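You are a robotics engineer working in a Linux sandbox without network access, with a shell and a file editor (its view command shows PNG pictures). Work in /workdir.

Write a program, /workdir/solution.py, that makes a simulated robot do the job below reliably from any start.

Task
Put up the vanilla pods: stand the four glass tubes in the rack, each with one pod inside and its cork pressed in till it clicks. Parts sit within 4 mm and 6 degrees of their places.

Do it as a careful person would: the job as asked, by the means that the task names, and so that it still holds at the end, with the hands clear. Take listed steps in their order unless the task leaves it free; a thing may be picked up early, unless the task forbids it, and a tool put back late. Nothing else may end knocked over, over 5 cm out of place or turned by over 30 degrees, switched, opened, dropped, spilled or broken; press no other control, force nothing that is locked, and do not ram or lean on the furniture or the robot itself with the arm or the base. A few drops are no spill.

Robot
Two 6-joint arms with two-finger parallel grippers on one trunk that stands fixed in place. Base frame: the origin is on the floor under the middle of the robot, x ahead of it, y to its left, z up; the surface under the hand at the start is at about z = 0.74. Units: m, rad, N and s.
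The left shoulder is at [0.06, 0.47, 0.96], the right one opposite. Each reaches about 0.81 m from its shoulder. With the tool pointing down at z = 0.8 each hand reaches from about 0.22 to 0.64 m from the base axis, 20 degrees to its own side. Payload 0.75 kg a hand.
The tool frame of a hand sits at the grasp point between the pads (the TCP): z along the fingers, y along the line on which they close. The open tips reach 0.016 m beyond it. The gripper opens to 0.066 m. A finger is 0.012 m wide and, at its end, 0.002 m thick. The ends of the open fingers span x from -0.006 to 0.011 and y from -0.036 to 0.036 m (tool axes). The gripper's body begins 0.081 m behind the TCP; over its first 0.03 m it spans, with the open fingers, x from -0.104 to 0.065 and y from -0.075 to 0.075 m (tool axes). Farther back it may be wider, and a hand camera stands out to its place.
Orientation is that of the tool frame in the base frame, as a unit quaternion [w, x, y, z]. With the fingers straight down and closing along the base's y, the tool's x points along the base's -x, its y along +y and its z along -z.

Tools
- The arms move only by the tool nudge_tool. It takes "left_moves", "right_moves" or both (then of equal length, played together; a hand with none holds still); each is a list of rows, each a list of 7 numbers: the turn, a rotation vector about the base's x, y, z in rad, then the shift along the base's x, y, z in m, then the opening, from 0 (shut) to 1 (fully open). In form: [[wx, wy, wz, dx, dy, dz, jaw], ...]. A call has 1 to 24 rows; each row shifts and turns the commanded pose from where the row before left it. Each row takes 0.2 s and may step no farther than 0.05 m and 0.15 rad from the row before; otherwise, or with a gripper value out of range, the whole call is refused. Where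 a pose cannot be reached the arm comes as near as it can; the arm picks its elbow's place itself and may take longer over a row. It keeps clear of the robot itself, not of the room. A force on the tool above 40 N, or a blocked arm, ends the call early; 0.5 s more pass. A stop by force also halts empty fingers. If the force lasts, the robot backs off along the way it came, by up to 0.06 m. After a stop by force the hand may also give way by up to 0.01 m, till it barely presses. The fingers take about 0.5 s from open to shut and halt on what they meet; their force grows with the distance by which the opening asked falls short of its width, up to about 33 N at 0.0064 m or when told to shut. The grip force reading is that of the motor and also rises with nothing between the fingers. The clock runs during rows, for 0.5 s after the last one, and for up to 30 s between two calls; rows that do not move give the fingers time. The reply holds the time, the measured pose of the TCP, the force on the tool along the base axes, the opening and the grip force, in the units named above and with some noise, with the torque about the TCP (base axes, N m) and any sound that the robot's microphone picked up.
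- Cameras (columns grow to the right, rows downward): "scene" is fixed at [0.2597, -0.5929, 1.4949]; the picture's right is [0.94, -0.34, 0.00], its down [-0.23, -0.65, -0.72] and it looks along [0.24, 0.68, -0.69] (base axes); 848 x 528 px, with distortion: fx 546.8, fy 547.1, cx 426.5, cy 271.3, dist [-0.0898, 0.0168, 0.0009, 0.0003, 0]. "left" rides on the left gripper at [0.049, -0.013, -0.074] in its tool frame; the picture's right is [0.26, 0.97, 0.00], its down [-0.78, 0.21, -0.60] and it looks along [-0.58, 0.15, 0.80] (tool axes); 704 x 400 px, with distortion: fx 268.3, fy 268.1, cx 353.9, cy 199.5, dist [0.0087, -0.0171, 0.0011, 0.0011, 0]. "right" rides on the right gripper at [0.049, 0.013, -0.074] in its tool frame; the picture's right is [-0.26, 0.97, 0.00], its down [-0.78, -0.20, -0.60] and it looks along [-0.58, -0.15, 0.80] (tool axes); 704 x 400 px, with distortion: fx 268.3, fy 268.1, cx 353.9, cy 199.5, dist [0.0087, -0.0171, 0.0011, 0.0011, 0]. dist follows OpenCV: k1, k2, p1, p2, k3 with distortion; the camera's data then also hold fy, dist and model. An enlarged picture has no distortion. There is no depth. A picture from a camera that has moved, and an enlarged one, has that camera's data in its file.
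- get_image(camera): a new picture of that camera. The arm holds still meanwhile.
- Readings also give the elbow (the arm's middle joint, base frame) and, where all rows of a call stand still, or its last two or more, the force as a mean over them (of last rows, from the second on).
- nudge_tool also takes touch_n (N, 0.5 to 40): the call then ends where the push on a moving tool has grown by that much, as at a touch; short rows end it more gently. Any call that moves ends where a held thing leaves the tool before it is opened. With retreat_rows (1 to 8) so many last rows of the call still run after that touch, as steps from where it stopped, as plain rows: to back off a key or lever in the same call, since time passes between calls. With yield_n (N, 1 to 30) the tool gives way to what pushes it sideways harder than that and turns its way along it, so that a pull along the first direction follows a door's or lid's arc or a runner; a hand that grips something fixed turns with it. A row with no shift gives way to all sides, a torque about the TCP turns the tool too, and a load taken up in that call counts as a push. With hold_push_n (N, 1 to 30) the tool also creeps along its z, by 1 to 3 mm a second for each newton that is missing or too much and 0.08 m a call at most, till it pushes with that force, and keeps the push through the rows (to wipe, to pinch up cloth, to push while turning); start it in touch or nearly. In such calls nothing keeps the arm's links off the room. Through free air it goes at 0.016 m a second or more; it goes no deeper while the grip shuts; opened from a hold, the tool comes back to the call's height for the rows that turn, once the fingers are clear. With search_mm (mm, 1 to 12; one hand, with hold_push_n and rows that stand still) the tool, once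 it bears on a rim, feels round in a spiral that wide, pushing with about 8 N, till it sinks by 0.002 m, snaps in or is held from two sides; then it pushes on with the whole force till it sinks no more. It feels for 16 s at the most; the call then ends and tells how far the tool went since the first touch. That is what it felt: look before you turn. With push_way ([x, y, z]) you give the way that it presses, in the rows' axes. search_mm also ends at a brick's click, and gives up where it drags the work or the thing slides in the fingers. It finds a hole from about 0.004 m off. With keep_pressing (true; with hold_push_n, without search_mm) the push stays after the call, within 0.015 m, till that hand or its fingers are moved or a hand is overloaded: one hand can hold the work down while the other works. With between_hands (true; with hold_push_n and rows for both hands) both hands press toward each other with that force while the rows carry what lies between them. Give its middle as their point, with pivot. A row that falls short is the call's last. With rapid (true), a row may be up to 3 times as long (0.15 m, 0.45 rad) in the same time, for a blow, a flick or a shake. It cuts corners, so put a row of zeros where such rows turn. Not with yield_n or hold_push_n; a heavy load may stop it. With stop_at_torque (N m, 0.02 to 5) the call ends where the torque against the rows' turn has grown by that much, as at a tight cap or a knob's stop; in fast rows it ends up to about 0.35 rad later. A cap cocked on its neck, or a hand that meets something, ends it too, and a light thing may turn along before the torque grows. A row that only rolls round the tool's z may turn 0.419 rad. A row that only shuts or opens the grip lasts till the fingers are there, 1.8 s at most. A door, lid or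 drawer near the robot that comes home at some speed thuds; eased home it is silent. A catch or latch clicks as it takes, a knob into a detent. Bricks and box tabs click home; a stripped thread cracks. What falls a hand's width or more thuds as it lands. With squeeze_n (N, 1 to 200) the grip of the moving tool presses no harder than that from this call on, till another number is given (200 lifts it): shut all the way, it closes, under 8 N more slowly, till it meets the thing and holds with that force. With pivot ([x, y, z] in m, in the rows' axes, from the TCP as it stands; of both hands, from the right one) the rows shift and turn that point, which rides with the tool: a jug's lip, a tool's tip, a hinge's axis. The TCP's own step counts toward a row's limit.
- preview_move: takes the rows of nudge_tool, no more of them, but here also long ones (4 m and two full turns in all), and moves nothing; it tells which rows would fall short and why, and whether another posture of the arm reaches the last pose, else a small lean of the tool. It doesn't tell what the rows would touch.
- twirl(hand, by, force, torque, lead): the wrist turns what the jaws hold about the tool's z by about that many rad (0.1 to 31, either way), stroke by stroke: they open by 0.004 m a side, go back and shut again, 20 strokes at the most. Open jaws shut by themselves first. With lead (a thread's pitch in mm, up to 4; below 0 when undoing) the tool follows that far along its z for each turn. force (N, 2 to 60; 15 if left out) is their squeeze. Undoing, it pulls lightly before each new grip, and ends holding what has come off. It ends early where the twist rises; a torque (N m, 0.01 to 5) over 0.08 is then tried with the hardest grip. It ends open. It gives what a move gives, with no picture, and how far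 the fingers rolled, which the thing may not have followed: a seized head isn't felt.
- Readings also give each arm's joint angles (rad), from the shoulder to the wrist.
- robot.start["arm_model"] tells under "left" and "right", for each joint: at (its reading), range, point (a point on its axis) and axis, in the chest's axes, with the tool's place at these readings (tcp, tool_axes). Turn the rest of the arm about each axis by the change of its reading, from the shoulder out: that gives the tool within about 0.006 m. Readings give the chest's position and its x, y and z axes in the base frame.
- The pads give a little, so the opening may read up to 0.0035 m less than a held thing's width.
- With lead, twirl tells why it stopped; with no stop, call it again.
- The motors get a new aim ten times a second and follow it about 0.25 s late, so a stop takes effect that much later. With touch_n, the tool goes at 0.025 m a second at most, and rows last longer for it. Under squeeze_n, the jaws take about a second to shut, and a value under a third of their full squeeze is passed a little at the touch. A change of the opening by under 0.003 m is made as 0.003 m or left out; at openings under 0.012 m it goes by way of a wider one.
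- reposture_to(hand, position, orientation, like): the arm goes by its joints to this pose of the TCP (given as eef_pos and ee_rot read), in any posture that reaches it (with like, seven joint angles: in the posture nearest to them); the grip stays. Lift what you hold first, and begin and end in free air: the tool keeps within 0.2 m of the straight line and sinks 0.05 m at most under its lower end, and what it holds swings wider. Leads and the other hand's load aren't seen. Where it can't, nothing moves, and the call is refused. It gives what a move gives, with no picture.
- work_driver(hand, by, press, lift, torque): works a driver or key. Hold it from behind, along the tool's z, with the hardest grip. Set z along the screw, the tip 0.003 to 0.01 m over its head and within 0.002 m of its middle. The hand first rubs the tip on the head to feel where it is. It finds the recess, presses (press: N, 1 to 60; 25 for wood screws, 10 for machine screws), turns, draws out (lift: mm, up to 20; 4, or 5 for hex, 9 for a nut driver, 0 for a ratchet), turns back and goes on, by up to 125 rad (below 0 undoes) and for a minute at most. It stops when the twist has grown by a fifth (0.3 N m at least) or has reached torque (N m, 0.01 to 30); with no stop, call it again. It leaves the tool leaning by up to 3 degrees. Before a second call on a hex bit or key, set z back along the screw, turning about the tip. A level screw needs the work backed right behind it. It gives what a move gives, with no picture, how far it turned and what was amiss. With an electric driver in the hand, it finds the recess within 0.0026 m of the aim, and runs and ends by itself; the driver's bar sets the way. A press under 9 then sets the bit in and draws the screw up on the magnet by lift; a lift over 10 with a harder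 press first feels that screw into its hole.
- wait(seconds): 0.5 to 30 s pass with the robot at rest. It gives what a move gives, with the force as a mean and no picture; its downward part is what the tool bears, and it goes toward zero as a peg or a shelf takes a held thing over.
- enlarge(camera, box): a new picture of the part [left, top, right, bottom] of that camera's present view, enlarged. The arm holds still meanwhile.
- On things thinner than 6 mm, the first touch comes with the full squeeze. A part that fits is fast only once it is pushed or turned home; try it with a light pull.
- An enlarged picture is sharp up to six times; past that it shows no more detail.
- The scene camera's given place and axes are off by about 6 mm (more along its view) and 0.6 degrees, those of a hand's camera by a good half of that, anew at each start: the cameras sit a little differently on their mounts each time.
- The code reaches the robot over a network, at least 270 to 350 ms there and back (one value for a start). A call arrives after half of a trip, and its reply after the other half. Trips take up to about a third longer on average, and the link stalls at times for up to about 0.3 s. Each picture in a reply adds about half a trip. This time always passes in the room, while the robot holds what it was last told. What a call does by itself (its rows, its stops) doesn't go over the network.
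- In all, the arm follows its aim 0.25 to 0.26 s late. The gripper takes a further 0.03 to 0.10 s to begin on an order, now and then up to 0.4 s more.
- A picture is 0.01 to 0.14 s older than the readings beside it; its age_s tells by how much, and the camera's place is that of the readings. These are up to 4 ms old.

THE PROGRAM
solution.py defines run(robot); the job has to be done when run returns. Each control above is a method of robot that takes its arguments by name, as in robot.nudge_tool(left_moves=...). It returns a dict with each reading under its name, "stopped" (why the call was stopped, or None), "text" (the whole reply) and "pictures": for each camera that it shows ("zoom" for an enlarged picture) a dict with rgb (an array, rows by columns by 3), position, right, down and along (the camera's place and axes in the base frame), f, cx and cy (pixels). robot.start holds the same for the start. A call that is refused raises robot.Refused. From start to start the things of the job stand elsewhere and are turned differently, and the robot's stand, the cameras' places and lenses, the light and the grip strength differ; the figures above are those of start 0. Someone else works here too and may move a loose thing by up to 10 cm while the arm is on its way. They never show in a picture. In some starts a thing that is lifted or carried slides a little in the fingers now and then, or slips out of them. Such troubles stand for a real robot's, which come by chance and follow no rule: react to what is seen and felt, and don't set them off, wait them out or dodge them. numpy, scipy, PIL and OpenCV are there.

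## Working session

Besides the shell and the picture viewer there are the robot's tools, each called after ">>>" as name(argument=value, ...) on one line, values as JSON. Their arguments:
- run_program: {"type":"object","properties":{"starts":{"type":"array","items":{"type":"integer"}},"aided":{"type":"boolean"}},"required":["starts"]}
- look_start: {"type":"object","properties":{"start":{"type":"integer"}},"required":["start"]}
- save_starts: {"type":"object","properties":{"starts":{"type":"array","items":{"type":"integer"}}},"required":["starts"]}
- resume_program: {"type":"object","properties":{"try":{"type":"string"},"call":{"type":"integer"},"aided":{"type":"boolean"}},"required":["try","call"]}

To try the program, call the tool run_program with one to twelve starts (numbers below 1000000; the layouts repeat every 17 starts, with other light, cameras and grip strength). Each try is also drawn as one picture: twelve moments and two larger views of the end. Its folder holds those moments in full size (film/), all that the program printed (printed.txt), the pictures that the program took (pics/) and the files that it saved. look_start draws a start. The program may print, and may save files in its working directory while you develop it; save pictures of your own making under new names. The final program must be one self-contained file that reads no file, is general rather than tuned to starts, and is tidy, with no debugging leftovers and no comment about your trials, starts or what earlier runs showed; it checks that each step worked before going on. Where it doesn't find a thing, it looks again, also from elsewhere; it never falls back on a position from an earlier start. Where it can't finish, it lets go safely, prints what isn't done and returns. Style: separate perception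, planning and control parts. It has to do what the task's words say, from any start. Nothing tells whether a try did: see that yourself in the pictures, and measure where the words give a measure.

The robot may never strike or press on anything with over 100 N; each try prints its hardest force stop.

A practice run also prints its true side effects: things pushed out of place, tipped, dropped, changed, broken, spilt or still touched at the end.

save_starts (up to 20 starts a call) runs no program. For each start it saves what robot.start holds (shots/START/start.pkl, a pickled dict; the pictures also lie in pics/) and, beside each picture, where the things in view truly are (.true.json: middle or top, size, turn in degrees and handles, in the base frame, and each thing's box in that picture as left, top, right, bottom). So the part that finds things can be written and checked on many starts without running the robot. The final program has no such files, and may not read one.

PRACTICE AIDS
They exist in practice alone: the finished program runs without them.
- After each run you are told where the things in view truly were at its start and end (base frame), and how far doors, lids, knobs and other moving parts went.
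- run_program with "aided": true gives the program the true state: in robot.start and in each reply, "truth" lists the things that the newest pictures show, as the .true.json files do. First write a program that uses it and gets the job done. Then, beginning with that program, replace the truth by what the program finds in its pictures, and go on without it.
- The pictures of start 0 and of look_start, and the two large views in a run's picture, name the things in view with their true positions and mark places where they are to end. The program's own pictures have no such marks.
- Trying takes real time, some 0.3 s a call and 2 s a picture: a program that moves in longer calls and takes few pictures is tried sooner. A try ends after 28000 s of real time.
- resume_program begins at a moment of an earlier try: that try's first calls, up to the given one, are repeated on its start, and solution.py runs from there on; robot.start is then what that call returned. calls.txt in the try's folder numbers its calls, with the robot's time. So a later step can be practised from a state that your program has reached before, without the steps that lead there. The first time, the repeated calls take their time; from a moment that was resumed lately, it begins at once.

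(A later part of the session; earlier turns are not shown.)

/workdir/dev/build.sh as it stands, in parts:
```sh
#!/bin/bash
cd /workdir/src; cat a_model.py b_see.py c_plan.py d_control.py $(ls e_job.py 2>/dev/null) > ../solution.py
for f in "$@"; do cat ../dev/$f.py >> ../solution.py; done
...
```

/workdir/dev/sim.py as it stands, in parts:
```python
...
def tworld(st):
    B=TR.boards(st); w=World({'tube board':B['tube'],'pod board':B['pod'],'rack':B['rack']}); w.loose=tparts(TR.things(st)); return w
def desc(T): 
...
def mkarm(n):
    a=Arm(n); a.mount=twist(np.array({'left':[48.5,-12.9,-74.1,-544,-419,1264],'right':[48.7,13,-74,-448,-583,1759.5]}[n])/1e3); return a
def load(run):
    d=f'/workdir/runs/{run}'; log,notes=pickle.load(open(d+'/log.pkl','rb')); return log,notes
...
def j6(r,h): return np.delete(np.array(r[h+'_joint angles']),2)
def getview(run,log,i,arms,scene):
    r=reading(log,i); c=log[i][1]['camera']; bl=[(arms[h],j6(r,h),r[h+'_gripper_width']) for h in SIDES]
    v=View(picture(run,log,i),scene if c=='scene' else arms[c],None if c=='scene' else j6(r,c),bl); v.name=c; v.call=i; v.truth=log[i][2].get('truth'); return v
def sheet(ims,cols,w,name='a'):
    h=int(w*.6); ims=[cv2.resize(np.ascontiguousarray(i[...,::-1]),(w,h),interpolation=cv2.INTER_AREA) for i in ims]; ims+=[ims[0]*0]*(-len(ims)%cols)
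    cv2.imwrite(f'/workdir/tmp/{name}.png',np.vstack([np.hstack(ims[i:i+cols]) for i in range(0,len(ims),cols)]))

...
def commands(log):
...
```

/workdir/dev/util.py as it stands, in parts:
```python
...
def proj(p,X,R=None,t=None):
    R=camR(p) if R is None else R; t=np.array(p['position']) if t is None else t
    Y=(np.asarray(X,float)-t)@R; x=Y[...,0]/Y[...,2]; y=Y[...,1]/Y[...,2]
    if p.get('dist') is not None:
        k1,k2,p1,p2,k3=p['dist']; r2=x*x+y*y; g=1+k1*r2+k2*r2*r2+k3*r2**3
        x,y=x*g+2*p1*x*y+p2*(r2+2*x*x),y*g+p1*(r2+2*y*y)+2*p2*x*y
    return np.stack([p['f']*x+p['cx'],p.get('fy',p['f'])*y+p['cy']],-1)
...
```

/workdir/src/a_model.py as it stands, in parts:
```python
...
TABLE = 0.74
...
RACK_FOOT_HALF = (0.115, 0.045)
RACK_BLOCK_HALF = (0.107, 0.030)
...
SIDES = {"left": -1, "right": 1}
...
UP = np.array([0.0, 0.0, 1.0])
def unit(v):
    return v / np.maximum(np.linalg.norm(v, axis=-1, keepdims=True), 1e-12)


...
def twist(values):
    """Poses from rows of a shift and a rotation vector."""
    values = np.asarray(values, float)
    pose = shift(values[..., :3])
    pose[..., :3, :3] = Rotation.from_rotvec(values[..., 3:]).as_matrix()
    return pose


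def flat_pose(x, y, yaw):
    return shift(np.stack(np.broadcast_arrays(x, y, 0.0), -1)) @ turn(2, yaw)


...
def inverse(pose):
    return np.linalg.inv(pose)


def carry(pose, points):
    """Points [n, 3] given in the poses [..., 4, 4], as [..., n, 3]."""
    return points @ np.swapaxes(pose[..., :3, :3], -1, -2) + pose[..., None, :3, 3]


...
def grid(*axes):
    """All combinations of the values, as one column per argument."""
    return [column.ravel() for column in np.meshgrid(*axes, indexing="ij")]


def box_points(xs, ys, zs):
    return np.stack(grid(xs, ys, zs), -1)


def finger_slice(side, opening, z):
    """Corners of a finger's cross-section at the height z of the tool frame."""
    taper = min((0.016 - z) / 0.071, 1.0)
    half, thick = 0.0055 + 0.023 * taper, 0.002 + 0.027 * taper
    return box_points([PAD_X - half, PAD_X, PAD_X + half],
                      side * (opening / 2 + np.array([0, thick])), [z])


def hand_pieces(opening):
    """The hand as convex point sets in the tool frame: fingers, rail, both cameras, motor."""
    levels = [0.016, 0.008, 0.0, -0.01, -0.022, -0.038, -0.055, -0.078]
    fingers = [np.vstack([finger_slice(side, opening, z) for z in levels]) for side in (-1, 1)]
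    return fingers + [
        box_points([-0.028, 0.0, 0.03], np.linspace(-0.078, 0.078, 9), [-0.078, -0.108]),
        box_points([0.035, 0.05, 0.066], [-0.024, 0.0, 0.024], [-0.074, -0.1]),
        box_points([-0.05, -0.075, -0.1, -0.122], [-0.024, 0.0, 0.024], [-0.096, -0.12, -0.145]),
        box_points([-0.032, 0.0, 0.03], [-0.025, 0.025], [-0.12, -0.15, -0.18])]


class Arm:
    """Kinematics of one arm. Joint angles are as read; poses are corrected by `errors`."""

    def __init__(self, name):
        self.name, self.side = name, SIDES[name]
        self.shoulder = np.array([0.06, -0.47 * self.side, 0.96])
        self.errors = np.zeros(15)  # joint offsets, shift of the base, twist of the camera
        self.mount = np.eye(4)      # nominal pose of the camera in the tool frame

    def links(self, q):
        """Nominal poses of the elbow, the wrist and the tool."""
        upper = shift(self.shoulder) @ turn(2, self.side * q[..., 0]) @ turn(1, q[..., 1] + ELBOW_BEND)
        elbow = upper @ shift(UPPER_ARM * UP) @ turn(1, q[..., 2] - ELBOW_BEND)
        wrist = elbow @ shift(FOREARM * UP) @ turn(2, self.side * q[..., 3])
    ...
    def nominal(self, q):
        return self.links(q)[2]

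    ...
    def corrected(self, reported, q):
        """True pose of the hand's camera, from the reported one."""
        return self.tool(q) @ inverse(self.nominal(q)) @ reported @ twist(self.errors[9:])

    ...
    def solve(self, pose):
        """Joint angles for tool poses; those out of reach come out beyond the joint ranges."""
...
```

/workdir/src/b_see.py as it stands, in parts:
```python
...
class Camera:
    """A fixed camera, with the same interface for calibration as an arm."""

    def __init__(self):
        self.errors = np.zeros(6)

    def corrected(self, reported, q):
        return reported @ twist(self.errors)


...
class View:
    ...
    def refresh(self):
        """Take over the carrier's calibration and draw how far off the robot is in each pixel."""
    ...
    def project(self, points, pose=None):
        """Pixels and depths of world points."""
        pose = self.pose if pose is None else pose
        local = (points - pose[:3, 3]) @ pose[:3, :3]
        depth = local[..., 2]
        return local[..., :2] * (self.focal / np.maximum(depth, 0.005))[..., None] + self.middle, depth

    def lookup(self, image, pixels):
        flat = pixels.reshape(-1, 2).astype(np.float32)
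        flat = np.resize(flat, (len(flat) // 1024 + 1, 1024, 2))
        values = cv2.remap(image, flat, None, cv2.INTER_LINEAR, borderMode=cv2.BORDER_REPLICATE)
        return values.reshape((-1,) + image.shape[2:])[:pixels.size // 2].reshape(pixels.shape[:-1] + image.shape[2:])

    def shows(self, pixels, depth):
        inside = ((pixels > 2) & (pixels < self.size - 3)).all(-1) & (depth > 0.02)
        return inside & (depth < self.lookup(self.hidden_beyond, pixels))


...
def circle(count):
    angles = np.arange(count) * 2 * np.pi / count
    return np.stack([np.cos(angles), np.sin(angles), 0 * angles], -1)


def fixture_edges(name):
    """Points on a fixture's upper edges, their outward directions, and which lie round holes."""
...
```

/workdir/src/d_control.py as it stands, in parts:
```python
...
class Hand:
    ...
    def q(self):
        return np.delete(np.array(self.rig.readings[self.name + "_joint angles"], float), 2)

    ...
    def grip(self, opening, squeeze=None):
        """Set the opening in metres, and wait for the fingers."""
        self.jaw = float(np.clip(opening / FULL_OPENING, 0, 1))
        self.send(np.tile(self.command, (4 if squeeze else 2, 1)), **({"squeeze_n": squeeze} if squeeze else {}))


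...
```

```bash
cd /workdir/dev; python -c "import matplotlib; print(matplotlib.__version__)"; cat > t15.py <<'E'
from sim import *
np.set_printoptions(precision=1,formatter={'float':lambda x:'%6.1f'%x})
im=np.full((4*260,6*260,3),255,np.uint8); row=0
for st in (7,12):
    log,notes=load(f'011_start{st}'); C=commands(log)
    for b in (0,6):
        N=[n[0] for n in notes[b:b+6]]; c0=C[N[0]]['left']
        I=range(N[0],N[1]+1); c=np.array([C[i]['left']-c0 for i in I])*1e3; q=np.array([j6(log[i][2],'left')-c0 for i in I])*1e3
        for j in range(6):
            pts=np.c_[130+260*j+c[:,j]*3.5,130+260*row-(q[:,j]-q[:,j].mean())*3.5].astype(np.int32)
            cv2.line(im,(260*j+20,260*row+240),(260*j+240,260*row+20),(200,200,200))
            for k in range(len(pts)-1): cv2.line(im,tuple(pts[k]),tuple(pts[k+1]),(255,0,0) if c[k+1,j]>c[k,j] else (0,0,255)); cv2.circle(im,tuple(pts[k+1]),2,0,-1)
        row+=1
        print(st,b,'wait',[log[i][2]['left_eef_pos'] for i in range(N[1],N[2]+1)])
        for k,nm in ((2,'step1'),(3,'step6'),(4,'dither')):
            I=range(N[k]+1,N[k+1]+1); e=np.array([C[i]['left']-j6(log[i][2],'left') for i in I])*1e3; d=np.array([np.sign(C[i]['left']-j6(log[i-1][2],'left')-e.mean(0)/1e3) for i in I])
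            ep=np.array([Arm('left').nominal(C[i]['left'])[:3,3]-log[i][2]['left_eef_pos'] for i in I])*1e3
            print('  ',nm,'mean',e.mean(0),'sd',e.std(0),'half',(e*d).mean(0)-e.mean(0)*d.mean(0),'xyz sd',ep.std(0))
cv2.imwrite('../tmp/a.png',im)
E
python t15.py
```

```text
7 0 wait [[0.4299, 0.0115, 0.9511], [0.4295, 0.0115, 0.9507], [0.4292, 0.0115, 0.9503], [0.429, 0.0116, 0.9499]]
   step1 mean [   0.1  -25.2   -3.4    4.3    1.9    1.1] sd [   3.1   11.5   10.0    3.8    2.4    4.1] half [   2.9   10.3    8.0    2.4    1.4    2.0] xyz sd [   1.8    1.6    7.7]
   step6 mean [   0.8  -23.7   -3.2    4.5    1.6    2.0] sd [   3.2   10.1    4.4    3.6    4.1    3.7] half [   3.0    9.2    3.5    0.7    2.9    1.0] xyz sd [   2.1    1.3    5.7]
   dither mean [   0.2  -20.3   -8.1    2.4    2.4    1.6] sd [   2.7    2.1    3.9    2.5    2.0    3.6] half [  -0.6    0.6    2.0    0.8    0.2   -1.3] xyz sd [   1.3    0.9    1.5]
7 6 wait [[0.5622, 0.1885, 0.9913], [0.5621, 0.1884, 0.9911], [0.562, 0.1883, 0.9909], [0.562, 0.1884, 0.9906]]
   step1 mean [  -1.8  -21.0   -8.7    1.8   -4.2   -2.0] sd [   3.5   14.1    9.0    3.2    4.9    2.9] half [   2.7   11.8    4.9    2.9    2.4    2.2] xyz sd [   1.9    1.8    7.7]
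   step6 mean [  -1.5  -18.5  -11.6    2.4   -0.2   -2.1] sd [   3.1   11.2    5.2    3.5    4.4    2.8] half [   2.8    9.6    3.7    2.6    1.9    2.2] xyz sd [   1.3    1.7    7.1]
   dither mean [  -2.2  -19.0   -8.5    2.8   -4.1   -3.3] sd [   1.5    2.4    6.3    1.9    3.9    1.8] half [   0.8    1.4    3.3   -0.6   -2.1   -1.1] xyz sd [   0.8    0.9    1.7]
12 0 wait [[0.4286, 0.0105, 0.951], [0.4285, 0.0105, 0.9506], [0.4279, 0.0105, 0.9503], [0.4278, 0.0105, 0.95]]
   step1 mean [   0.4  -19.7   -7.5    5.1    2.5   -0.5] sd [   2.5   12.4    8.0    4.3    2.9    2.7] half [   1.9   10.3    6.6    2.7    2.3    0.8] xyz sd [   1.6    1.0    7.9]
   step6 mean [   0.2  -21.6   -7.0    2.6    1.1    3.4] sd [   2.6   10.8    5.6    3.4    4.4    3.7] half [   2.3    9.9    4.2    1.9    3.8    1.4] xyz sd [   1.7    1.1    6.0]
   dither mean [   0.2  -21.6  -10.1    0.1    3.7    2.7] sd [   1.6    2.3    3.9    1.7    1.2    1.6] half [   0.0    0.5   -1.0   -1.4   -0.3    0.5] xyz sd [   0.9    0.5    1.7]
12 6 wait [[0.5631, 0.1842, 0.9951], [0.5628, 0.1841, 0.9945], [0.5627, 0.1841, 0.9941], [0.5626, 0.1842, 0.9936]]
   step1 mean [  -2.3  -24.0   -2.4    3.7   -8.0   -3.4] sd [   2.3   11.3    5.7    3.7    5.0    2.9] half [   1.6   10.3    2.6    3.1    2.0    2.3] xyz sd [   1.4    1.2    6.6]
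   step6 mean [  -2.0  -18.7   -8.5    6.1   -3.4   -2.1] sd [   2.6   11.3    4.8    3.1    4.1    2.4] half [   1.7    9.5    1.5    1.8    1.2    1.1] xyz sd [   1.1    1.1    6.5]
   dither mean [  -1.5  -21.9   -5.8    5.0   -6.8   -2.5] sd [   1.6    3.0    5.4    1.0    3.1    1.5] half [  -0.7   -0.1   -0.1   -0.3   -0.5    0.2] xyz sd [   0.9    0.7    2.0]Traceback (most recent call last):
  File "<string>", line 1, in <module>
    import matplotlib; print(matplotlib.__version__)
    ^^^^^^^^^^^^^^^^^
ModuleNotFoundError: No module named 'matplotlib'
```

View /workdir/tmp/a.png

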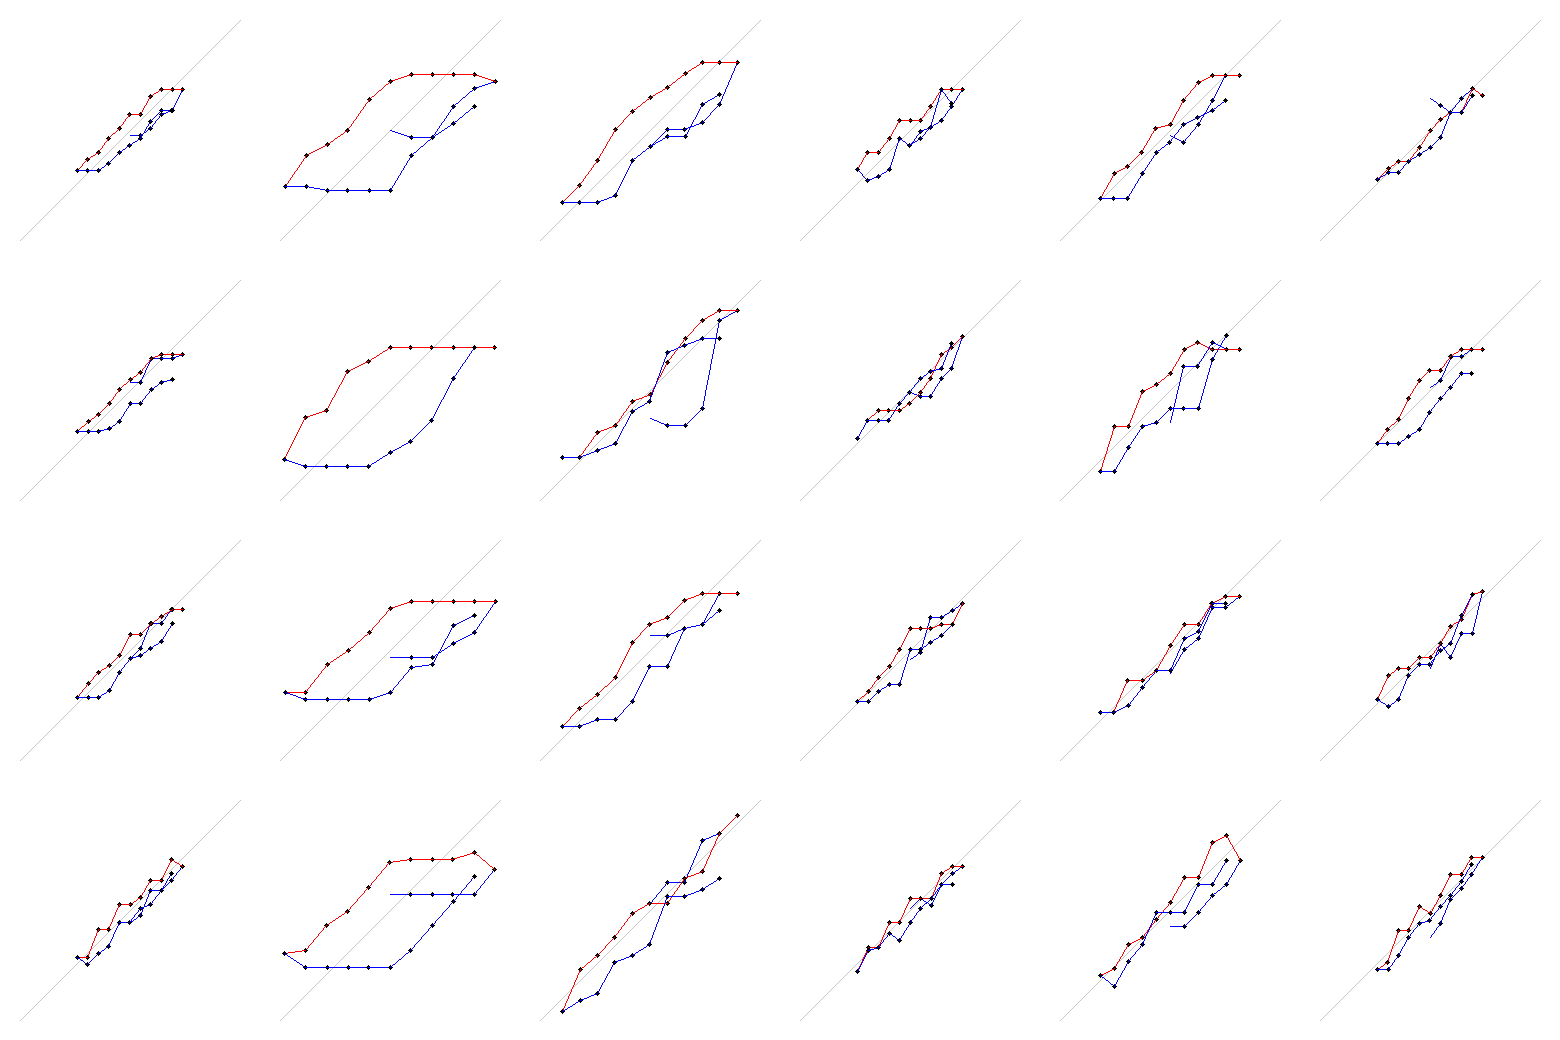

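```bash
cd /workdir/dev; cat > t13.py <<'E'
from sim import *
ims=[]
for st in (0,7,1004,11):
    run=f'010_start{st}'; log,notes=load(run); arms={n:mkarm(n) for n in SIDES}; sc=Camera()
    I=[i for i,l in enumerate(log) if l[0]=='enlarge']
    for i in [I[k] for k in (0,3,6+st%5,20+st%4)]:
        v=getview(run,log,i,arms,sc); im=v.rgb.copy(); m=(v.hidden_beyond<5).astype(np.uint8); im[cv2.morphologyEx(m,cv2.MORPH_GRADIENT,np.ones((3,3)))>0]=(255,0,0); ims.append(im)
sheet(ims,4,420)
E
python t13.py
```

```text
(no output)
```

View /workdir/tmp/a.png

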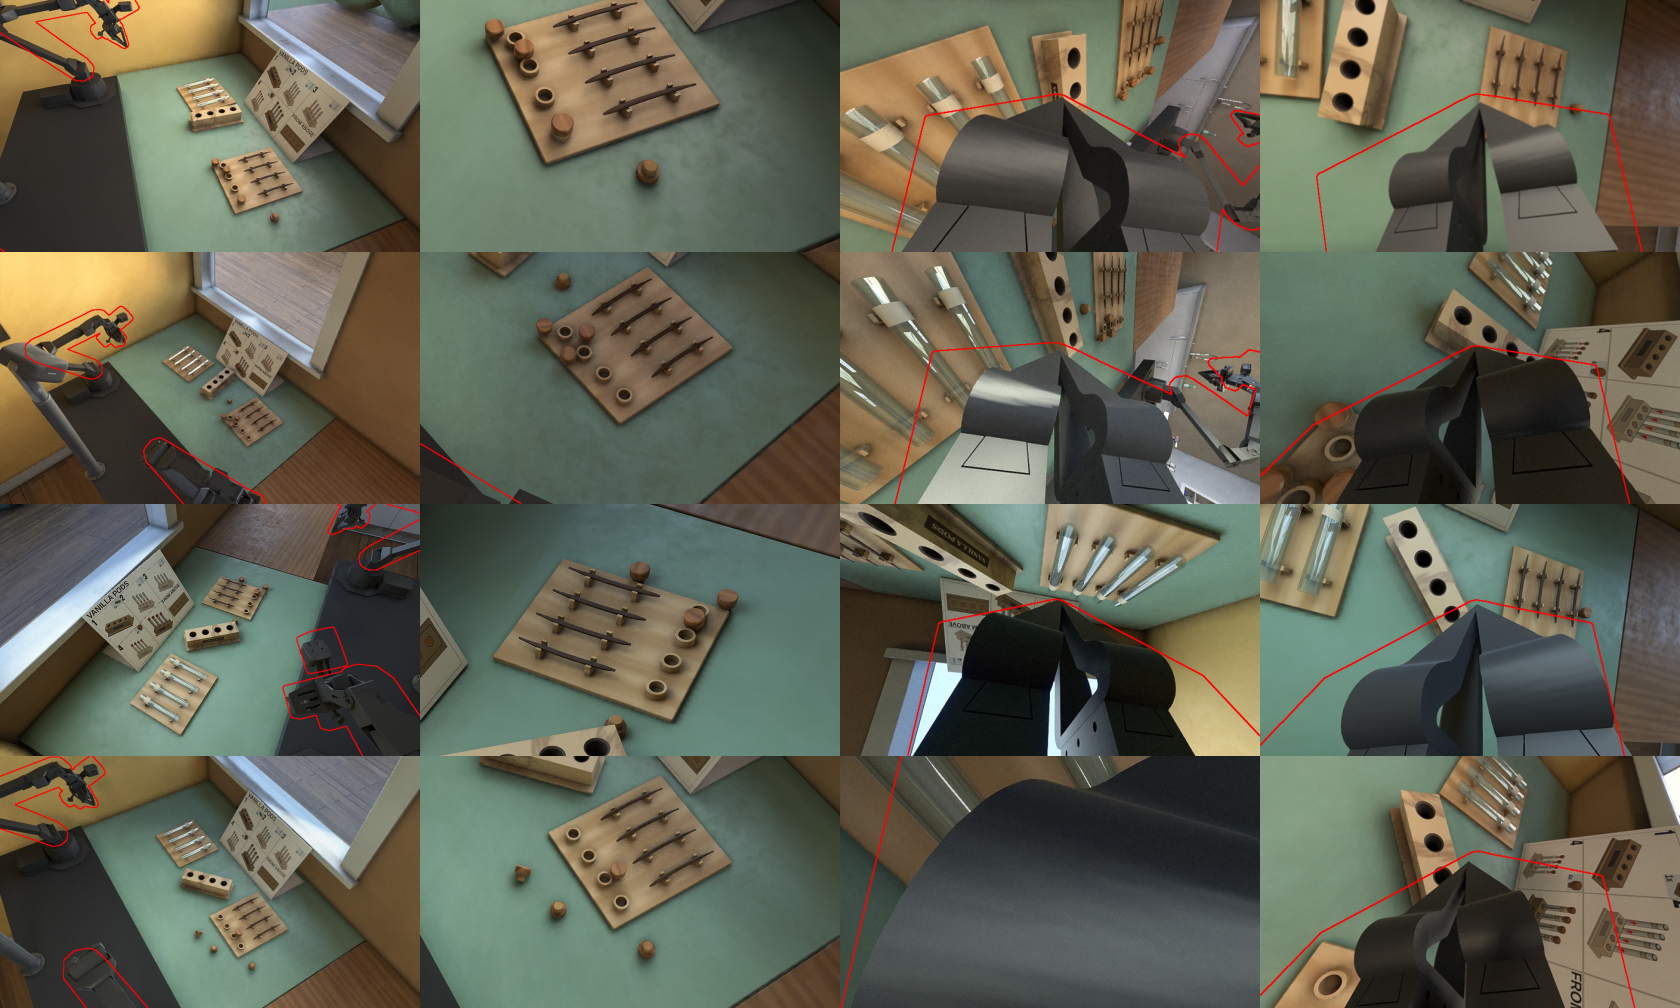

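```bash
cd /workdir/src; python - <<'E'
s=open('a_model.py').read()
a=s.index('def finger_slice'); b=s.index('class Arm')
s=s[:a]+'''def finger_slice(side, opening, z):
    """Corners of a finger's cross-section at the height z of the tool frame."""
    levels = [-0.078, -0.06, -0.05, -0.04, 0.016]
    low = np.interp(z, levels, [-0.028, -0.028, -0.028, -0.025, -0.002])
    high = np.interp(z, levels, [0.022, 0.025, 0.026, 0.022, 0.008])
    thick = np.interp(z, levels, [0.026, 0.027, 0.026, 0.023, 0.002])
    return box_points([low, (low + high) / 2, high], side * (opening / 2 + np.array([0, thick])), [z])


def hand_pieces(opening):
    """The hand as point sets in the tool frame: fingers, rail, both cameras, motor."""
    levels = [0.016, 0.008, 0.0, -0.01, -0.024, -0.04, -0.052, -0.078]
    fingers = [np.vstack([finger_slice(side, opening, z) for z in levels]) for side in (-1, 1)]
    return fingers + [
        box_points([-0.03, 0.0, 0.026], np.linspace(-0.078, 0.078, 9), [-0.078, -0.108]),
        box_points([0.035, 0.05, 0.066], [-0.024, 0.0, 0.024], [-0.076, -0.1]),
        box_points([-0.05, -0.075, -0.1, -0.122], [-0.024, 0.0, 0.024], [-0.096, -0.12, -0.145]),
        box_points([-0.032, 0.0, 0.03], [-0.025, 0.025], [-0.12, -0.15, -0.18])]


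'''+s[b:]
open('a_model.py','w').write(s)
E
cd ../dev; cat > t7.py <<'E'
from sim import *
import util
V,O=pickle.load(open('../tmp/grip.pkl','rb'))
ims=[]
for p,R,t,w in [O[-7],O[-4],O[-1]]+[V[0],V[2],V[4]]:
    im=(255*(p['rgb']/255.)**.5).astype(np.uint8); k=1 if len(ims)<3 else 4
    c=util.proj(p,np.array([0,0,-.05]),R,t)-[88,50] if k>1 else np.zeros(2)
    im=cv2.warpAffine(im,np.array([[k,0,-k*c[0]],[0,k,-k*c[1]]]),(704,400),flags=cv2.INTER_CUBIC)
    for n,pc in enumerate(hand_pieces(w)):
        if k==1 and n>1: break
        if n<2:
            for j in (0,1,4,5): cv2.polylines(im,[((util.proj(p,pc[j::6],R,t)-c)*k).astype(np.int32)],False,(255,0,0) if j>3 else (0,0,255),1)
        else: cv2.polylines(im,[cv2.convexHull(((util.proj(p,pc,R,t)-c)*k).astype(np.int32))],True,(255,0,0),1)
    ims.append(im)
sheet(ims,3,560)
E
python t7.py
```

```text
(no output)
```

View /workdir/tmp/a.png

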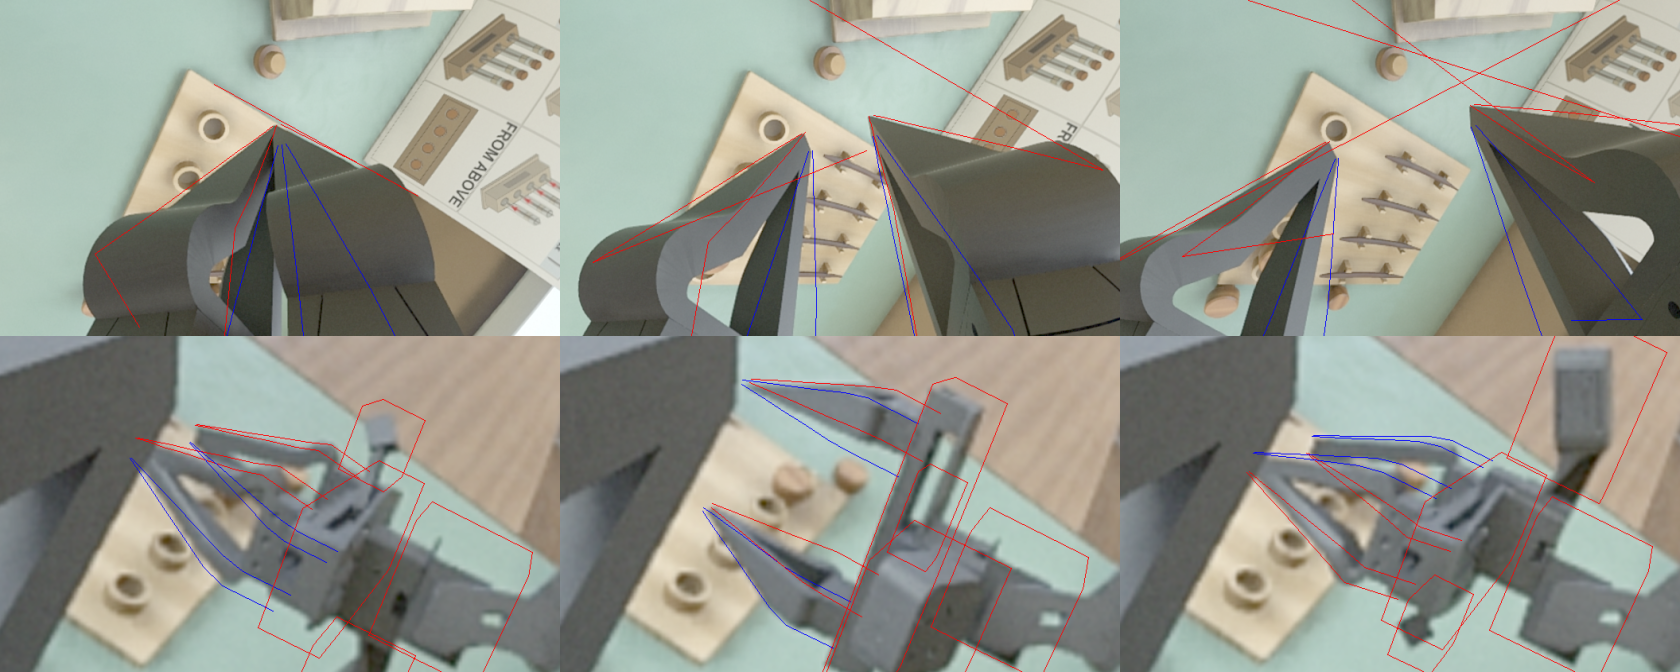

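```bash
cd /workdir/src; cat >> b_see.py <<'E'


def warmth(view):
    """Red against green: wood stands out from the table whatever the light."""
    rgb = cv2.GaussianBlur(view.rgb.astype(np.float32), (0, 0), 0.7)
    return (rgb[..., 0] - rgb[..., 1]) / (rgb[..., 0] + rgb[..., 1] + 20)


def fixture_map(view):
    """Two channels that are high on wood and in holes, scaled so that a clear edge is a step of one."""
    if "fixture" not in view.maps:
        grey = cv2.GaussianBlur(view.rgb.astype(np.float32).mean(2), (0, 0), 0.7)
        view.maps["fixture"] = np.dstack([warmth(view) / 0.2, -np.log(grey + 25) / 0.8])
    return view.maps["fixture"]


def edge_contrast(view, inner, outer, rim, pose=None):
    """Step between points inside and outside of fixture edges; zero where they are hidden."""
    (near, depth), (far, _) = view.project(inner, pose), view.project(outer, pose)
    steps = view.lookup(fixture_map(view), near) - view.lookup(fixture_map(view), far)
    return np.clip(np.where(rim, steps[..., 1], steps[..., 0]), -0.5, 1) * view.shows(far, depth)


def fixture_score(views, name, places, spread):
    """How well a fixture fits at each place (x, y, yaw), from 0 to 1, in the view that shows it best."""
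    points, outward, rim = (column[::2 if spread > 0.005 else 1] for column in fixture_edges(name))
    scores = []
    for chunk in np.array_split(places, len(places) // 4000 + 1):
        poses = flat_pose(*chunk.T).astype(np.float32)
        inner, outer = (carry(poses, (points + sign * spread * outward).astype(np.float32)) for sign in (-1, 1))
        steps = [edge_contrast(view, inner, outer, rim) for view in views]
        scores.append(np.max(steps, 0) @ ((1 + rim) / (1 + rim).sum()))
    return np.concatenate(scores)


def climb(score, start, spread, rounds=6, count=120):
    """Maximise a function of parameter rows by sampling round the best ones so far."""
    random = np.random.default_rng(1)
    best, cover = np.array(start, float), np.diag(np.square(spread))
    for _ in range(rounds):
        trials = np.vstack([best, random.multivariate_normal(best, cover, count)])
        values = score(trials)
        elite = trials[np.argsort(-values)[:count // 10]]
        cover = 0.8 * (elite - best).T @ (elite - best) / len(elite) + 0.1 * cover
        best = elite[0]
    return best, values.max()


FIXTURE_RANGE = {  # x, y, yaw
    "tube board": ((0.44, 0.70), (0.18, 0.58), (-0.45, 0.45)),
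    "pod board": ((0.44, 0.70), (-0.38, 0.02), (-0.45, 0.45)),
    "rack": ((0.27, 0.73), (-0.22, 0.36), (-np.pi / 2, np.pi / 2))}


def find_fixture(views, name):
    """Place (x, y, yaw) of a board or of the rack, or None."""
    steps = np.array([0.012, 0.012, 0.12])
    places = np.column_stack(grid(*[np.arange(*span, step) for span, step in zip(FIXTURE_RANGE[name], steps)]))
    seeds = places[np.argsort(-fixture_score(views, name, places, 0.009))[:4]]
    place, score = max((climb(lambda rows: fixture_score(views, name, rows, 0.004), seed, steps / 2)
                        for seed in seeds), key=lambda found: found[1])
    return place if score > 0.45 else None


def placed_edges(fixtures):
    """Edge points, outward directions and rim flags of all fixtures, in the world."""
    columns = []
    for name, place in fixtures.items():
        points, outward, rim = fixture_edges(name)
        pose = flat_pose(*place)
        columns.append((carry(pose, points), outward @ pose[:3, :3].T, rim))
    return [np.concatenate(column) for column in zip(*columns)]


def aim_roughly(view, fixtures):
    """Match the fixtures' edges by turning the camera only. Returns edge indices, pixels and normals."""
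    points, outward, rim = placed_edges(fixtures)
    spread = np.minimum(0.022 * np.linalg.norm(points - view.pose[:3, 3], axis=1), 0.009)[:, None] * outward
    probes = [carry(inverse(view.pose), points + sign * spread) for sign in (-1, 1)]

    def score(turns):
        spins = twist(np.column_stack([0 * turns, turns]))
        inner, outer = (carry(inverse(spins).astype(np.float32), each.astype(np.float32)) for each in probes)
        return edge_contrast(view, inner, outer, rim, np.eye(4, dtype=np.float32)).sum(-1)

    span = np.radians(np.arange(-9, 9.1, 1.2))
    turns = np.column_stack(grid(span, span, span[1::3]))
    best, _ = climb(score, turns[score(turns).argmax()], np.radians([0.7, 0.7, 1.5]), 3)
    return match_edges(view, fixtures, 0.02, view.pose @ twist(np.r_[0, 0, 0, best]))


def match_edges(view, fixtures, reach, pose=None):
    """Find the fixtures' edges within the angle `reach` of where they should be."""
    pose = view.pose if pose is None else pose
    points, outward, rim = placed_edges(fixtures)
    pixels, depth = view.project(points, pose)
    along = unit(view.project(points + 1e-4 * np.cross(outward, UP), pose)[0] - pixels)
    normals = along[:, ::-1] * [1, -1]
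    normals *= np.sign(((view.project(points + 1e-4 * outward, pose)[0] - pixels) * normals).sum(1))[:, None]
    width = max(1.0, view.focal * 0.0008 / np.linalg.norm(points.mean(0) - pose[:3, 3]))
    span = max(2.0, reach * view.focal * min(1.0, 0.35 / np.linalg.norm(points.mean(0) - pose[:3, 3])))
    offsets = np.arange(-int(4 * span / width) - 4, int(4 * span / width) + 5) * width / 4
    probes = pixels[:, None] + normals[:, None] * offsets[:, None]
    values = view.lookup(fixture_map(view), probes)
    colours = view.lookup(view.rgb.astype(np.float32), probes)
    profile = np.where(rim[:, None], -colours.mean(-1), colours[..., 0] - colours[..., 1])
    fall = cv2.blur(profile[:, :-8] - profile[:, 8:], (3, 1))
    peak = fall.argmax(1)
    rows = np.arange(len(points))
    step = (values[rows, peak] - values[rows, peak + 8])[rows, rim.astype(int)]
    found = probes[rows, peak + 4]
    faces_away = ((pose[:3, 3] - points) * outward).sum(1) < 0
    good = (view.shows(found, depth) & (rim | faces_away) & (step > 0.25)
            & (peak > 0) & (peak < fall.shape[1] - 1))
    return np.flatnonzero(good), found[good], normals[good]


def adjust(views, matches, fixtures, carriers, softness):
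    """Bundle adjustment of the fixtures' places and the carriers' errors; returns the median miss in pixels."""
    blocks = [carrier.errors for carrier in carriers] + list(fixtures.values())
    priors = np.concatenate([carrier.ERROR_SPREAD for carrier in carriers] + [[0.02, 0.02, 0.1]] * len(fixtures))
    slots = [(values, k) for values in blocks for k in range(len(values))]
    errors = sum(len(carrier.errors) for carrier in carriers)

    def misses(view, match, points):
        indices, pixels, normals = match
        seen = view.project(points[indices], view.carrier.corrected(view.reported, view.q))[0]
        return ((seen - pixels) * normals).sum(1) / max(1.0, view.focal / 1000)

    for _ in range(2):
        points = placed_edges(fixtures)[0]
        now = [misses(view, match, points) for view, match in zip(views, matches)]
        slopes = np.zeros((sum(map(len, now)), len(slots)))
        for column, (values, k) in enumerate(slots):
            values[k] += 1e-5
            moved = points if column < errors else placed_edges(fixtures)[0]
            slopes[:, column] = 1e5 * np.concatenate([
                misses(view, match, moved) - before if column >= errors or values is view.carrier.errors
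                else 0 * before for view, match, before in zip(views, matches, now)])
            values[k] -= 1e-5
        miss = np.concatenate(now)
        weighted = slopes.T / (1 + (miss / softness) ** 2) / max(1.0, softness ** 2)
        pull = np.array([values[k] for values, k in slots]) * (np.arange(len(slots)) < errors) / priors ** 2
        change = np.linalg.solve(weighted @ slopes + np.diag(priors ** -2.0), -weighted @ miss - pull)
        for (values, k), amount in zip(slots, change):
            values[k] += amount
    return float(np.median(np.abs(miss))) if len(miss) else np.inf


def calibrate(views, fixtures):
    """Estimate the errors of the arms and cameras. Returns whether all of them fit their views well."""
    carriers = list(dict.fromkeys(view.carrier for view in views))
    matches = [aim_roughly(view, fixtures) if view.q is not None else match_edges(view, fixtures, 0.03)
               for view in views]
    for softness in (20, 8, 3):
        adjust(views, matches, fixtures, carriers, softness)
    for reach, softness in ((0.03, 2.5), (0.02, 1.5), (0.012, 1.0), (0.008, 0.7)):
        for view in views:
            view.refresh()
        matches = [match_edges(view, fixtures, reach) for view in views]
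        miss = adjust(views, matches, fixtures, carriers, softness)
    for view in views:
        view.refresh()
    good = [view.carrier for view, match in zip(views, matches) if len(match[0]) > 15]
    return miss < 0.5 and all(good.count(carrier) >= 6 for carrier in carriers if isinstance(carrier, Arm))
E
python - <<'E'
s=open('b_see.py').read()
s=s.replace('''calibration as an arm."""

''','''calibration as an arm."""

    ERROR_SPREAD = [0.006, 0.006, 0.01] + [0.01] * 3

''')
open('b_see.py','w').write(s)
s=open('a_model.py').read()
s=s.replace('''corrected by `errors`."""

''','''corrected by `errors`."""

    ERROR_SPREAD = [0.01] * 3 + [0.04] * 3 + [0.004] * 3 + [0.003] * 3 + [0.006] * 3

''')
open('a_model.py','w').write(s)
E
cd ../dev; cat > t16.py <<'E'
from sim import *
_adj=adjust
def adjust(*a):
    global LAST; LAST=(_adj(*a),[len(m[0]) for m in a[1]]); return LAST[0]
for st in map(int,sys.argv[1:]):
    run=f'010_start{st}'; log,notes=load(run); arms={n:mkarm(n) for n in SIDES}; sc=Camera(); t=time.time()
    V=[getview(run,log,i,arms,sc) for i,l in enumerate(log) if l[0]=='enlarge']; B=tworld(st).fixtures; t1=time.time()
    F={n:find_fixture(V[:1],n) for n in FIXTURE_RANGE}; t2=time.time()
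    def err(): return np.array([np.r_[(F[n]-B[n])[:2]*1e3,(np.degrees(F[n]-B[n])[2]+90)%180-90] for n in F]).round(1).tolist()
    print(st,'first',err(),[round(fixture_score(V[:1],n,F[n][None],.004)[0],2) for n in F])
    ok=calibrate([v for v in V if v.name=='scene' or v.focal<300],F); t3=time.time()
    print('  ',ok,'%.2f'%LAST[0],LAST[1],err(),'t %.1f %.1f %.1f'%(t1-t,t2-t1,t3-t2))
    for a in arms.values(): print('     ',np.degrees(a.errors[:6]).round(1),(a.errors[6:12]*1e3).round(1),np.degrees(a.errors[12:]).round(2))
    pickle.dump(({n:a.errors for n,a in arms.items()},sc.errors,F),open(f'../tmp/cal_{run}.pkl','wb'))
E
python t16.py 0 2 4 7 8 9 11 12 14 1004
```

```text
Traceback (most recent call last):
  File "/workdir/dev/t16.py", line 10, in <module>
    print(st,'first',err(),[round(fixture_score(V[:1],n,F[n][None],.004)[0],2) for n in F])
                     ~~~^^
  File "/workdir/dev/t16.py", line 9, in err
    def err(): return np.array([np.r_[(F[n]-B[n])[:2]*1e3,(np.degrees(F[n]-B[n])[2]+90)%180-90] for n in F]).round(1).tolist()
                                       ~~~~^~~~~
TypeError: unsupported operand type(s) for -: 'NoneType' and 'float'
```

```bash
cd /workdir/dev; cat > t17.py <<'E'
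from sim import *
run='010_start0'; log,notes=load(run); arms={n:mkarm(n) for n in SIDES}; sc=Camera()
V=[getview(run,log,i,arms,sc) for i,l in list(enumerate(log))[:13] if l[0]=='enlarge']; B=tworld(0).fixtures
for n in B:
    for v in V[:3]:
        print(n,climb(lambda r:fixture_score([v],n,r,.004),B[n],[.01,.01,.03]),B[n])
    p,s=climb(lambda r:fixture_score(V[:1],n,r,.004),B[n],[.01,.01,.03])
    P,O,H=placed_edges({n:p}); print(edge_contrast(V[0],P-.004*O,P+.004*O,H).round(1))
E
python t17.py
```

```text
tube board (array([0.5786, 0.4083, 0.0909]), np.float64(0.3008563438696521)) [0.5739 0.4045 0.0891]
tube board (array([0.5797, 0.3973, 0.0878]), np.float64(0.4844393263171827)) [0.5739 0.4045 0.0891]
tube board (array([0.5765, 0.4084, 0.0789]), np.float64(0.11058589869311877)) [0.5739 0.4045 0.0891]
[0.1 0.6 0.6 0.6 0.7 0.6 0.5 0.6 0.6 0.6 0.6 0.6 0.6 0.5 0.5 0.5 0.5 0.4 0.5 0.5 0.4 0.5 0.5 0.5 0.4 0.5 0.5 0.3 0.  0.1 0.1 0.1 0.1 0.1 0.  0.1 0.  0.1 0.1 0.1 0.1 0.1
 0.2 0.2 0.2 0.1 0.1 0.1 0.1 0.1 0.1 0.1 0.1 0.1 0.1 0.1]
pod board (array([ 0.5821, -0.1514,  0.0019]), np.float64(0.5462093502283096)) [ 0.5755 -0.1462  0.0064]
pod board (array([ 0.5755, -0.1462,  0.0064]), np.float64(0.0)) [ 0.5755 -0.1462  0.0064]
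pod board (array([ 0.5821, -0.1488, -0.0047]), np.float64(0.35940219302262577)) [ 0.5755 -0.1462  0.0064]
[ 0.7  0.5  0.6  0.6  0.6  0.6  0.6  0.5  0.5  0.6  0.6  0.5  0.6  0.7  0.5  0.4  0.4  0.5  0.5  0.5  0.5  0.5  0.5  0.5  0.5  0.5  0.5  0.5  0.7  0.7  0.7  0.7  0.7
  0.7  0.7  0.6  0.7  0.7  0.7  0.7  0.7  0.7  0.1 -0.1  0.5  0.5  0.5  0.5  0.5  0.5  0.5  0.5  0.4  0.4  0.4  0.4]
rack (array([0.5601, 0.1905, 3.0685]), np.float64(0.7926542575005442)) [0.553  0.194  3.0718]
rack (array([0.5588, 0.1893, 3.0771]), np.float64(0.8359740311279893)) [0.553  0.194  3.0718]
rack (array([0.5595, 0.1898, 3.0761]), np.float64(0.8336092546815053)) [0.553  0.194  3.0718]
[ 0.4  0.5  0.5  0.5  0.5  0.5  0.4  0.5  0.5  0.6  0.5  0.4  0.4  0.3  0.1  0.   0.1 -0.1 -0.1 -0.1 -0.1 -0.2 -0.1 -0.  -0.1 -0.1 -0.1 -0.1 -0.  -0.1 -0.  -0.1  1.
  1.   1.   1.   1.   1.   1.   1.   1.   1.   1.   1.   1.   1.   1.   1.   1.   1.   1.   1.   1.   1.   1.   1.   1.   1.   1.   1.   1.   1.   1.   1.   1.   1.
  1.   1.   1.   1.   1.   1.   1.   1.   1.   1.   1.   1.   1.   1. ]
```

```bash
cd /workdir/src; python - <<'E'
s=open('b_see.py').read()
s=s.replace("warmth(view) / 0.2,","warmth(view) / 0.11,")
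s=s.replace('''        steps = [edge_contrast(view, inner, outer, rim) for view in views]
''','''        foot = carry(poses, (points * [1, 1, 0] + TABLE * UP + (spread + ledge) * outward).astype(np.float32))
        steps = []
        for view in views:
            facing = (((view.pose[:3, 3] - inner) * (outer - inner)).sum(-1) > 0) & ~rim
            steps.append(edge_contrast(view, inner, np.where(facing[..., None], foot, outer), rim))
''').replace('''    scores = []
    for chunk in np.array_split(places''','''    ledge = RACK_FOOT_HALF[1] - RACK_BLOCK_HALF[1] if name == "rack" else 0.0
    scores = []
    for chunk in np.array_split(places''').replace("(step > 0.25)","(step > 0.35)")
open('b_see.py','w').write(s)
E
cd ../dev; python t16.py 0 2 4 7 8 9 11 12 14 1004
```

```text
0 first [[7.4, 3.9, 0.1], [8.6, -3.2, -0.2], [8.6, -3.6, -0.1]] [np.float64(0.59), np.float64(0.96), np.float64(0.92)]Traceback (most recent call last):
  File "/workdir/dev/t16.py", line 12, in <module>
    print('  ',ok,'%.2f'%LAST[0],LAST[1],err(),'t %.1f %.1f %.1f'%(t1-t,t2-t1,t3-t2))
                         ^^^^
NameError: name 'LAST' is not defined
```

```bash
cd /workdir/dev; sed -i 's/^_adj=adjust/import sim; _adj=adjust/; s/^for st in map/sim.adjust=adjust\nfor st in map/; s/round(fixture_score(V\[:1\],n,F\[n\]\[None\],.004)\[0\],2)/round(float(fixture_score(V[:1],n,F[n][None],.004)[0]),2)/' t16.py; python t16.py 0 2 4 7 8 9 11 12 14 1004
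```

```text
0 first [[7.4, 3.9, 0.1], [8.6, -3.2, -0.2], [8.6, -3.6, -0.1]] [0.59, 0.96, 0.92]
   True 0.25 [100, 80, 79, 22, 7, 108, 66, 62, 56, 80, 69, 59, 46, 62, 79, 53, 105, 123, 80, 39, 95, 98, 103, 79, 76] [[0.8, -0.6, -0.1], [-0.1, -0.2, -0.4], [0.5, -0.8, -0.0]] t 0.6 1.0 5.6
      [-0.4 -0.2 -0.1  1.4 -0.4 -1.4] [-0.9  1.3 -2.7 -0.8  0.3  5.3] [ 0.45 -0.36 -0.17]
      [-0.6 -0.6  0.1  2.   1.  -1.2] [ 2.1 -1.7 -3.6 -3.6 -1.6 -5.9] [-0.   -0.06 -0.01]
2 first [[19.1, -4.5, -0.3], [12.9, 0.6, -0.1], [17.2, 2.5, 0.5]] [0.68, 0.76, 0.95]
   True 0.24 [110, 24, 83, 28, 13, 92, 97, 111, 45, 92, 53, 70, 81, 48, 115, 79, 84, 146, 90, 96, 90, 61, 111, 66, 85] [[0.6, -2.3, -0.1], [-0.9, 2.8, 0.0], [-0.4, -2.1, 0.1]] t 0.8 1.3 4.7
      [-0.7 -0.2  0.1  3.1 -0.  -0.7] [ 1.5  0.8 -0.7  1.  -3.4 -0.9] [-0.19 -0.02 -0.03]
      [-0.7 -0.3  0.1  2.1  0.2  0.7] [-1.4 -2.4 -0.8  0.7 -1.7  1.4] [0.24 0.12 0.12]
4 first [[-5.8, 16.0, -0.0], [-5.0, 8.7, -1.0], [-5.0, 7.9, 0.3]] [0.8, 0.97, 0.99]
   True 0.25 [117, 41, 84, 31, 20, 96, 92, 83, 47, 99, 42, 47, 65, 61, 100, 84, 92, 120, 72, 74, 84, 62, 99, 58, 100] [[-2.1, 2.7, 0.3], [1.9, 2.6, 0.4], [0.1, 2.3, 0.4]] t 1.0 0.9 5.3
      [-0.4  0.2  0.6  0.1 -0.9 -3. ] [-1.3 -1.3  3.6  4.5  4.7  1.3] [-0.19 -0.14 -0.03]
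      [-0.6 -0.4  0.4  3.1 -0.8 -0.7] [ 2.4 -2.1  0.8 -1.2  1.2 -4.1] [-0.36  0.42  0.31]
7 first [[16.8, -1.8, 0.5], [17.4, -2.2, 0.3], [14.8, -1.9, 0.7]] [0.9, 0.94, 0.92]
   True 0.25 [110, 67, 74, 26, 16, 98, 104, 84, 63, 105, 72, 64, 68, 44, 88, 46, 72, 106, 67, 43, 87, 59, 66, 58, 94] [[6.0, -7.5, -0.4], [0.5, -7.5, -0.3], [2.8, -7.2, -0.2]] t 0.9 1.0 5.3
      [-0.4 -0.2 -0.1  2.9 -1.3 -0.5] [ 1.4 -2.  -1.7  0.1  1.  -1.9] [ 0.19 -0.13 -0.11]
      [ 0.6  0.2  0.1 -4.8  0.8 -2.7] [ 0.1  3.  -1.1 -0.7  3.5  0.6] [-0.2  -0.21 -0.23]
8 first [[-11.9, -18.3, -0.4], [-10.5, -8.6, -0.5], [-10.4, -13.2, -0.0]] [0.68, 0.95, 0.9]
   True 0.25 [108, 68, 86, 28, 20, 102, 107, 89, 76, 85, 83, 60, 79, 72, 97, 90, 112, 142, 120, 95, 101, 77, 97, 54, 95] [[6.7, 2.4, 0.3], [8.9, 2.4, -0.1], [7.0, 2.6, 0.3]] t 0.7 1.2 5.2
      [ 0.5 -0.4  0.4 -1.3 -2.6  2.5] [-2.2  1.8 -2.4  0.3 -0.2 -2.9] [0.21 0.17 0.08]
      [-0.9 -0.2  0.2  3.1 -2.9  3.7] [-0.4 -0.9  0.5 -1.3  0.8 -3.3] [0.37 0.   0.15]
9 first [[-15.8, 7.4, 0.4], [-13.2, 5.3, 0.8], [-13.4, 3.1, 0.6]] [0.84, 1.0, 0.94]
   True 0.25 [112, 73, 88, 26, 13, 110, 83, 90, 77, 73, 65, 59, 79, 70, 115, 73, 97, 131, 42, 41, 112, 67, 87, 71, 99] [[-2.6, -3.0, -0.1], [-4.1, -2.6, -0.2], [-3.3, -2.4, 0.1]] t 0.8 1.0 5.1
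      [ 0.1 -0.4  0.3  0.3 -0.1 -1.6] [-1.6  0.3 -2.5 -0.6 -0.9  1. ] [-0.01 -0.11 -0.02]
      [ 0.   0.1  0.2 -0.6  2.3 -1.4] [ 4.  -1.6  0.9  1.   2.9 -0.7] [ 0.2   0.02 -0.02]
11 first [[4.9, 10.0, 0.3], [9.1, 4.1, 0.6], [4.6, 6.5, 0.4]] [0.93, 1.0, 1.0]
   True 0.25 [120, 32, 89, 34, 25, 90, 97, 88, 31, 98, 52, 70, 75, 58, 87, 79, 99, 123, 101, 92, 96, 72, 103, 83, 94] [[-2.7, 0.7, 0.3], [0.2, 0.5, 0.3], [-1.2, 1.0, 0.2]] t 0.7 0.9 5.7
      [-1.  -0.1  0.1  2.6  2.4  1. ] [ 3.7  1.3 -1.1 -0.5 -3.1  7.9] [-0.04 -0.06 -0.11]
      [ 0.4  0.7  0.  -0.5 -2.3 -1.9] [-4.  -0.5  4.7  3.8 -3.7 -5.6] [-0.03  0.14 -0.06]
12 first [[9.7, -10.1, -0.2], [3.6, -11.6, -2.0], [7.1, -12.4, 0.2]] [1.0, 0.99, 1.0]
   True 0.25 [120, 66, 81, 80, 52, 98, 89, 97, 57, 91, 74, 78, 80, 88, 106, 61, 98, 110, 77, 58, 101, 77, 87, 100, 103] [[-0.4, -3.3, -0.1], [-1.3, -3.2, -0.3], [-0.8, -3.7, 0.0]] t 0.7 2.0 5.0
      [-0.5 -0.2 -0.4  2.2  3.1 -1.6] [ 6.5  0.  -4.5 -0.4 -0.2 -2.1] [-0.37  0.17  0.13]
      [ 0.6  0.2 -0.  -2.3 -1.   1. ] [-4.6 -0.7  0.9 -3.5 -0.4 -2. ] [0.16 0.11 0.11]
14 first [[25.9, -36.6, -0.6], [18.7, -15.7, -1.1], [23.9, -20.0, -1.6]] [0.78, 1.0, 0.93]
   True 0.24 [113, 88, 87, 18, 11, 122, 55, 62, 74, 80, 70, 54, 76, 64, 76, 77, 107, 105, 68, 37, 99, 89, 91, 80, 83] [[-0.6, -16.3, 0.2], [2.9, 1.7, 0.4], [1.0, 1.8, -0.2]] t 1.1 0.9 5.1
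      [ 0.8 -0.2  0.4 -3.3 -0.6  2.3] [-0.8 -2.8 -1.5  0.3  2.5 -2.2] [ 0.1  -0.02 -0.05]
      [-0.1 -0.1 -0.1  1.4 -0.4 -1.1] [ 2.2 -0.8 -0.4 -0.3  4.   0.7] [-0.11 -0.16 -0.15]
1004 first [[2.1, 2.3, 0.1], [-0.1, -0.3, 0.1], [-1.9, 2.4, -0.7]] [1.0, 0.93, 0.97]
   True 0.24 [114, 28, 87, 51, 53, 97, 95, 91, 57, 89, 65, 82, 78, 79, 91, 80, 101, 134, 84, 59, 96, 87, 92, 72, 104] [[-0.7, 0.7, 0.2], [0.1, 1.1, 0.0], [-0.8, 1.4, 0.4]] t 0.6 0.9 5.7
      [-0.3 -0.1 -0.6  0.6  2.6  1.9] [ 3.9  0.  -5.3 -0.1  1.9 -1.3] [-0.26  0.03 -0.12]
      [ 0.2 -0.  -0.  -0.2 -0.6 -1.9] [-2.4  0.2 -0.6 -1.2 -2.6  4.8] [-0.32 -0.23 -0.24]
```

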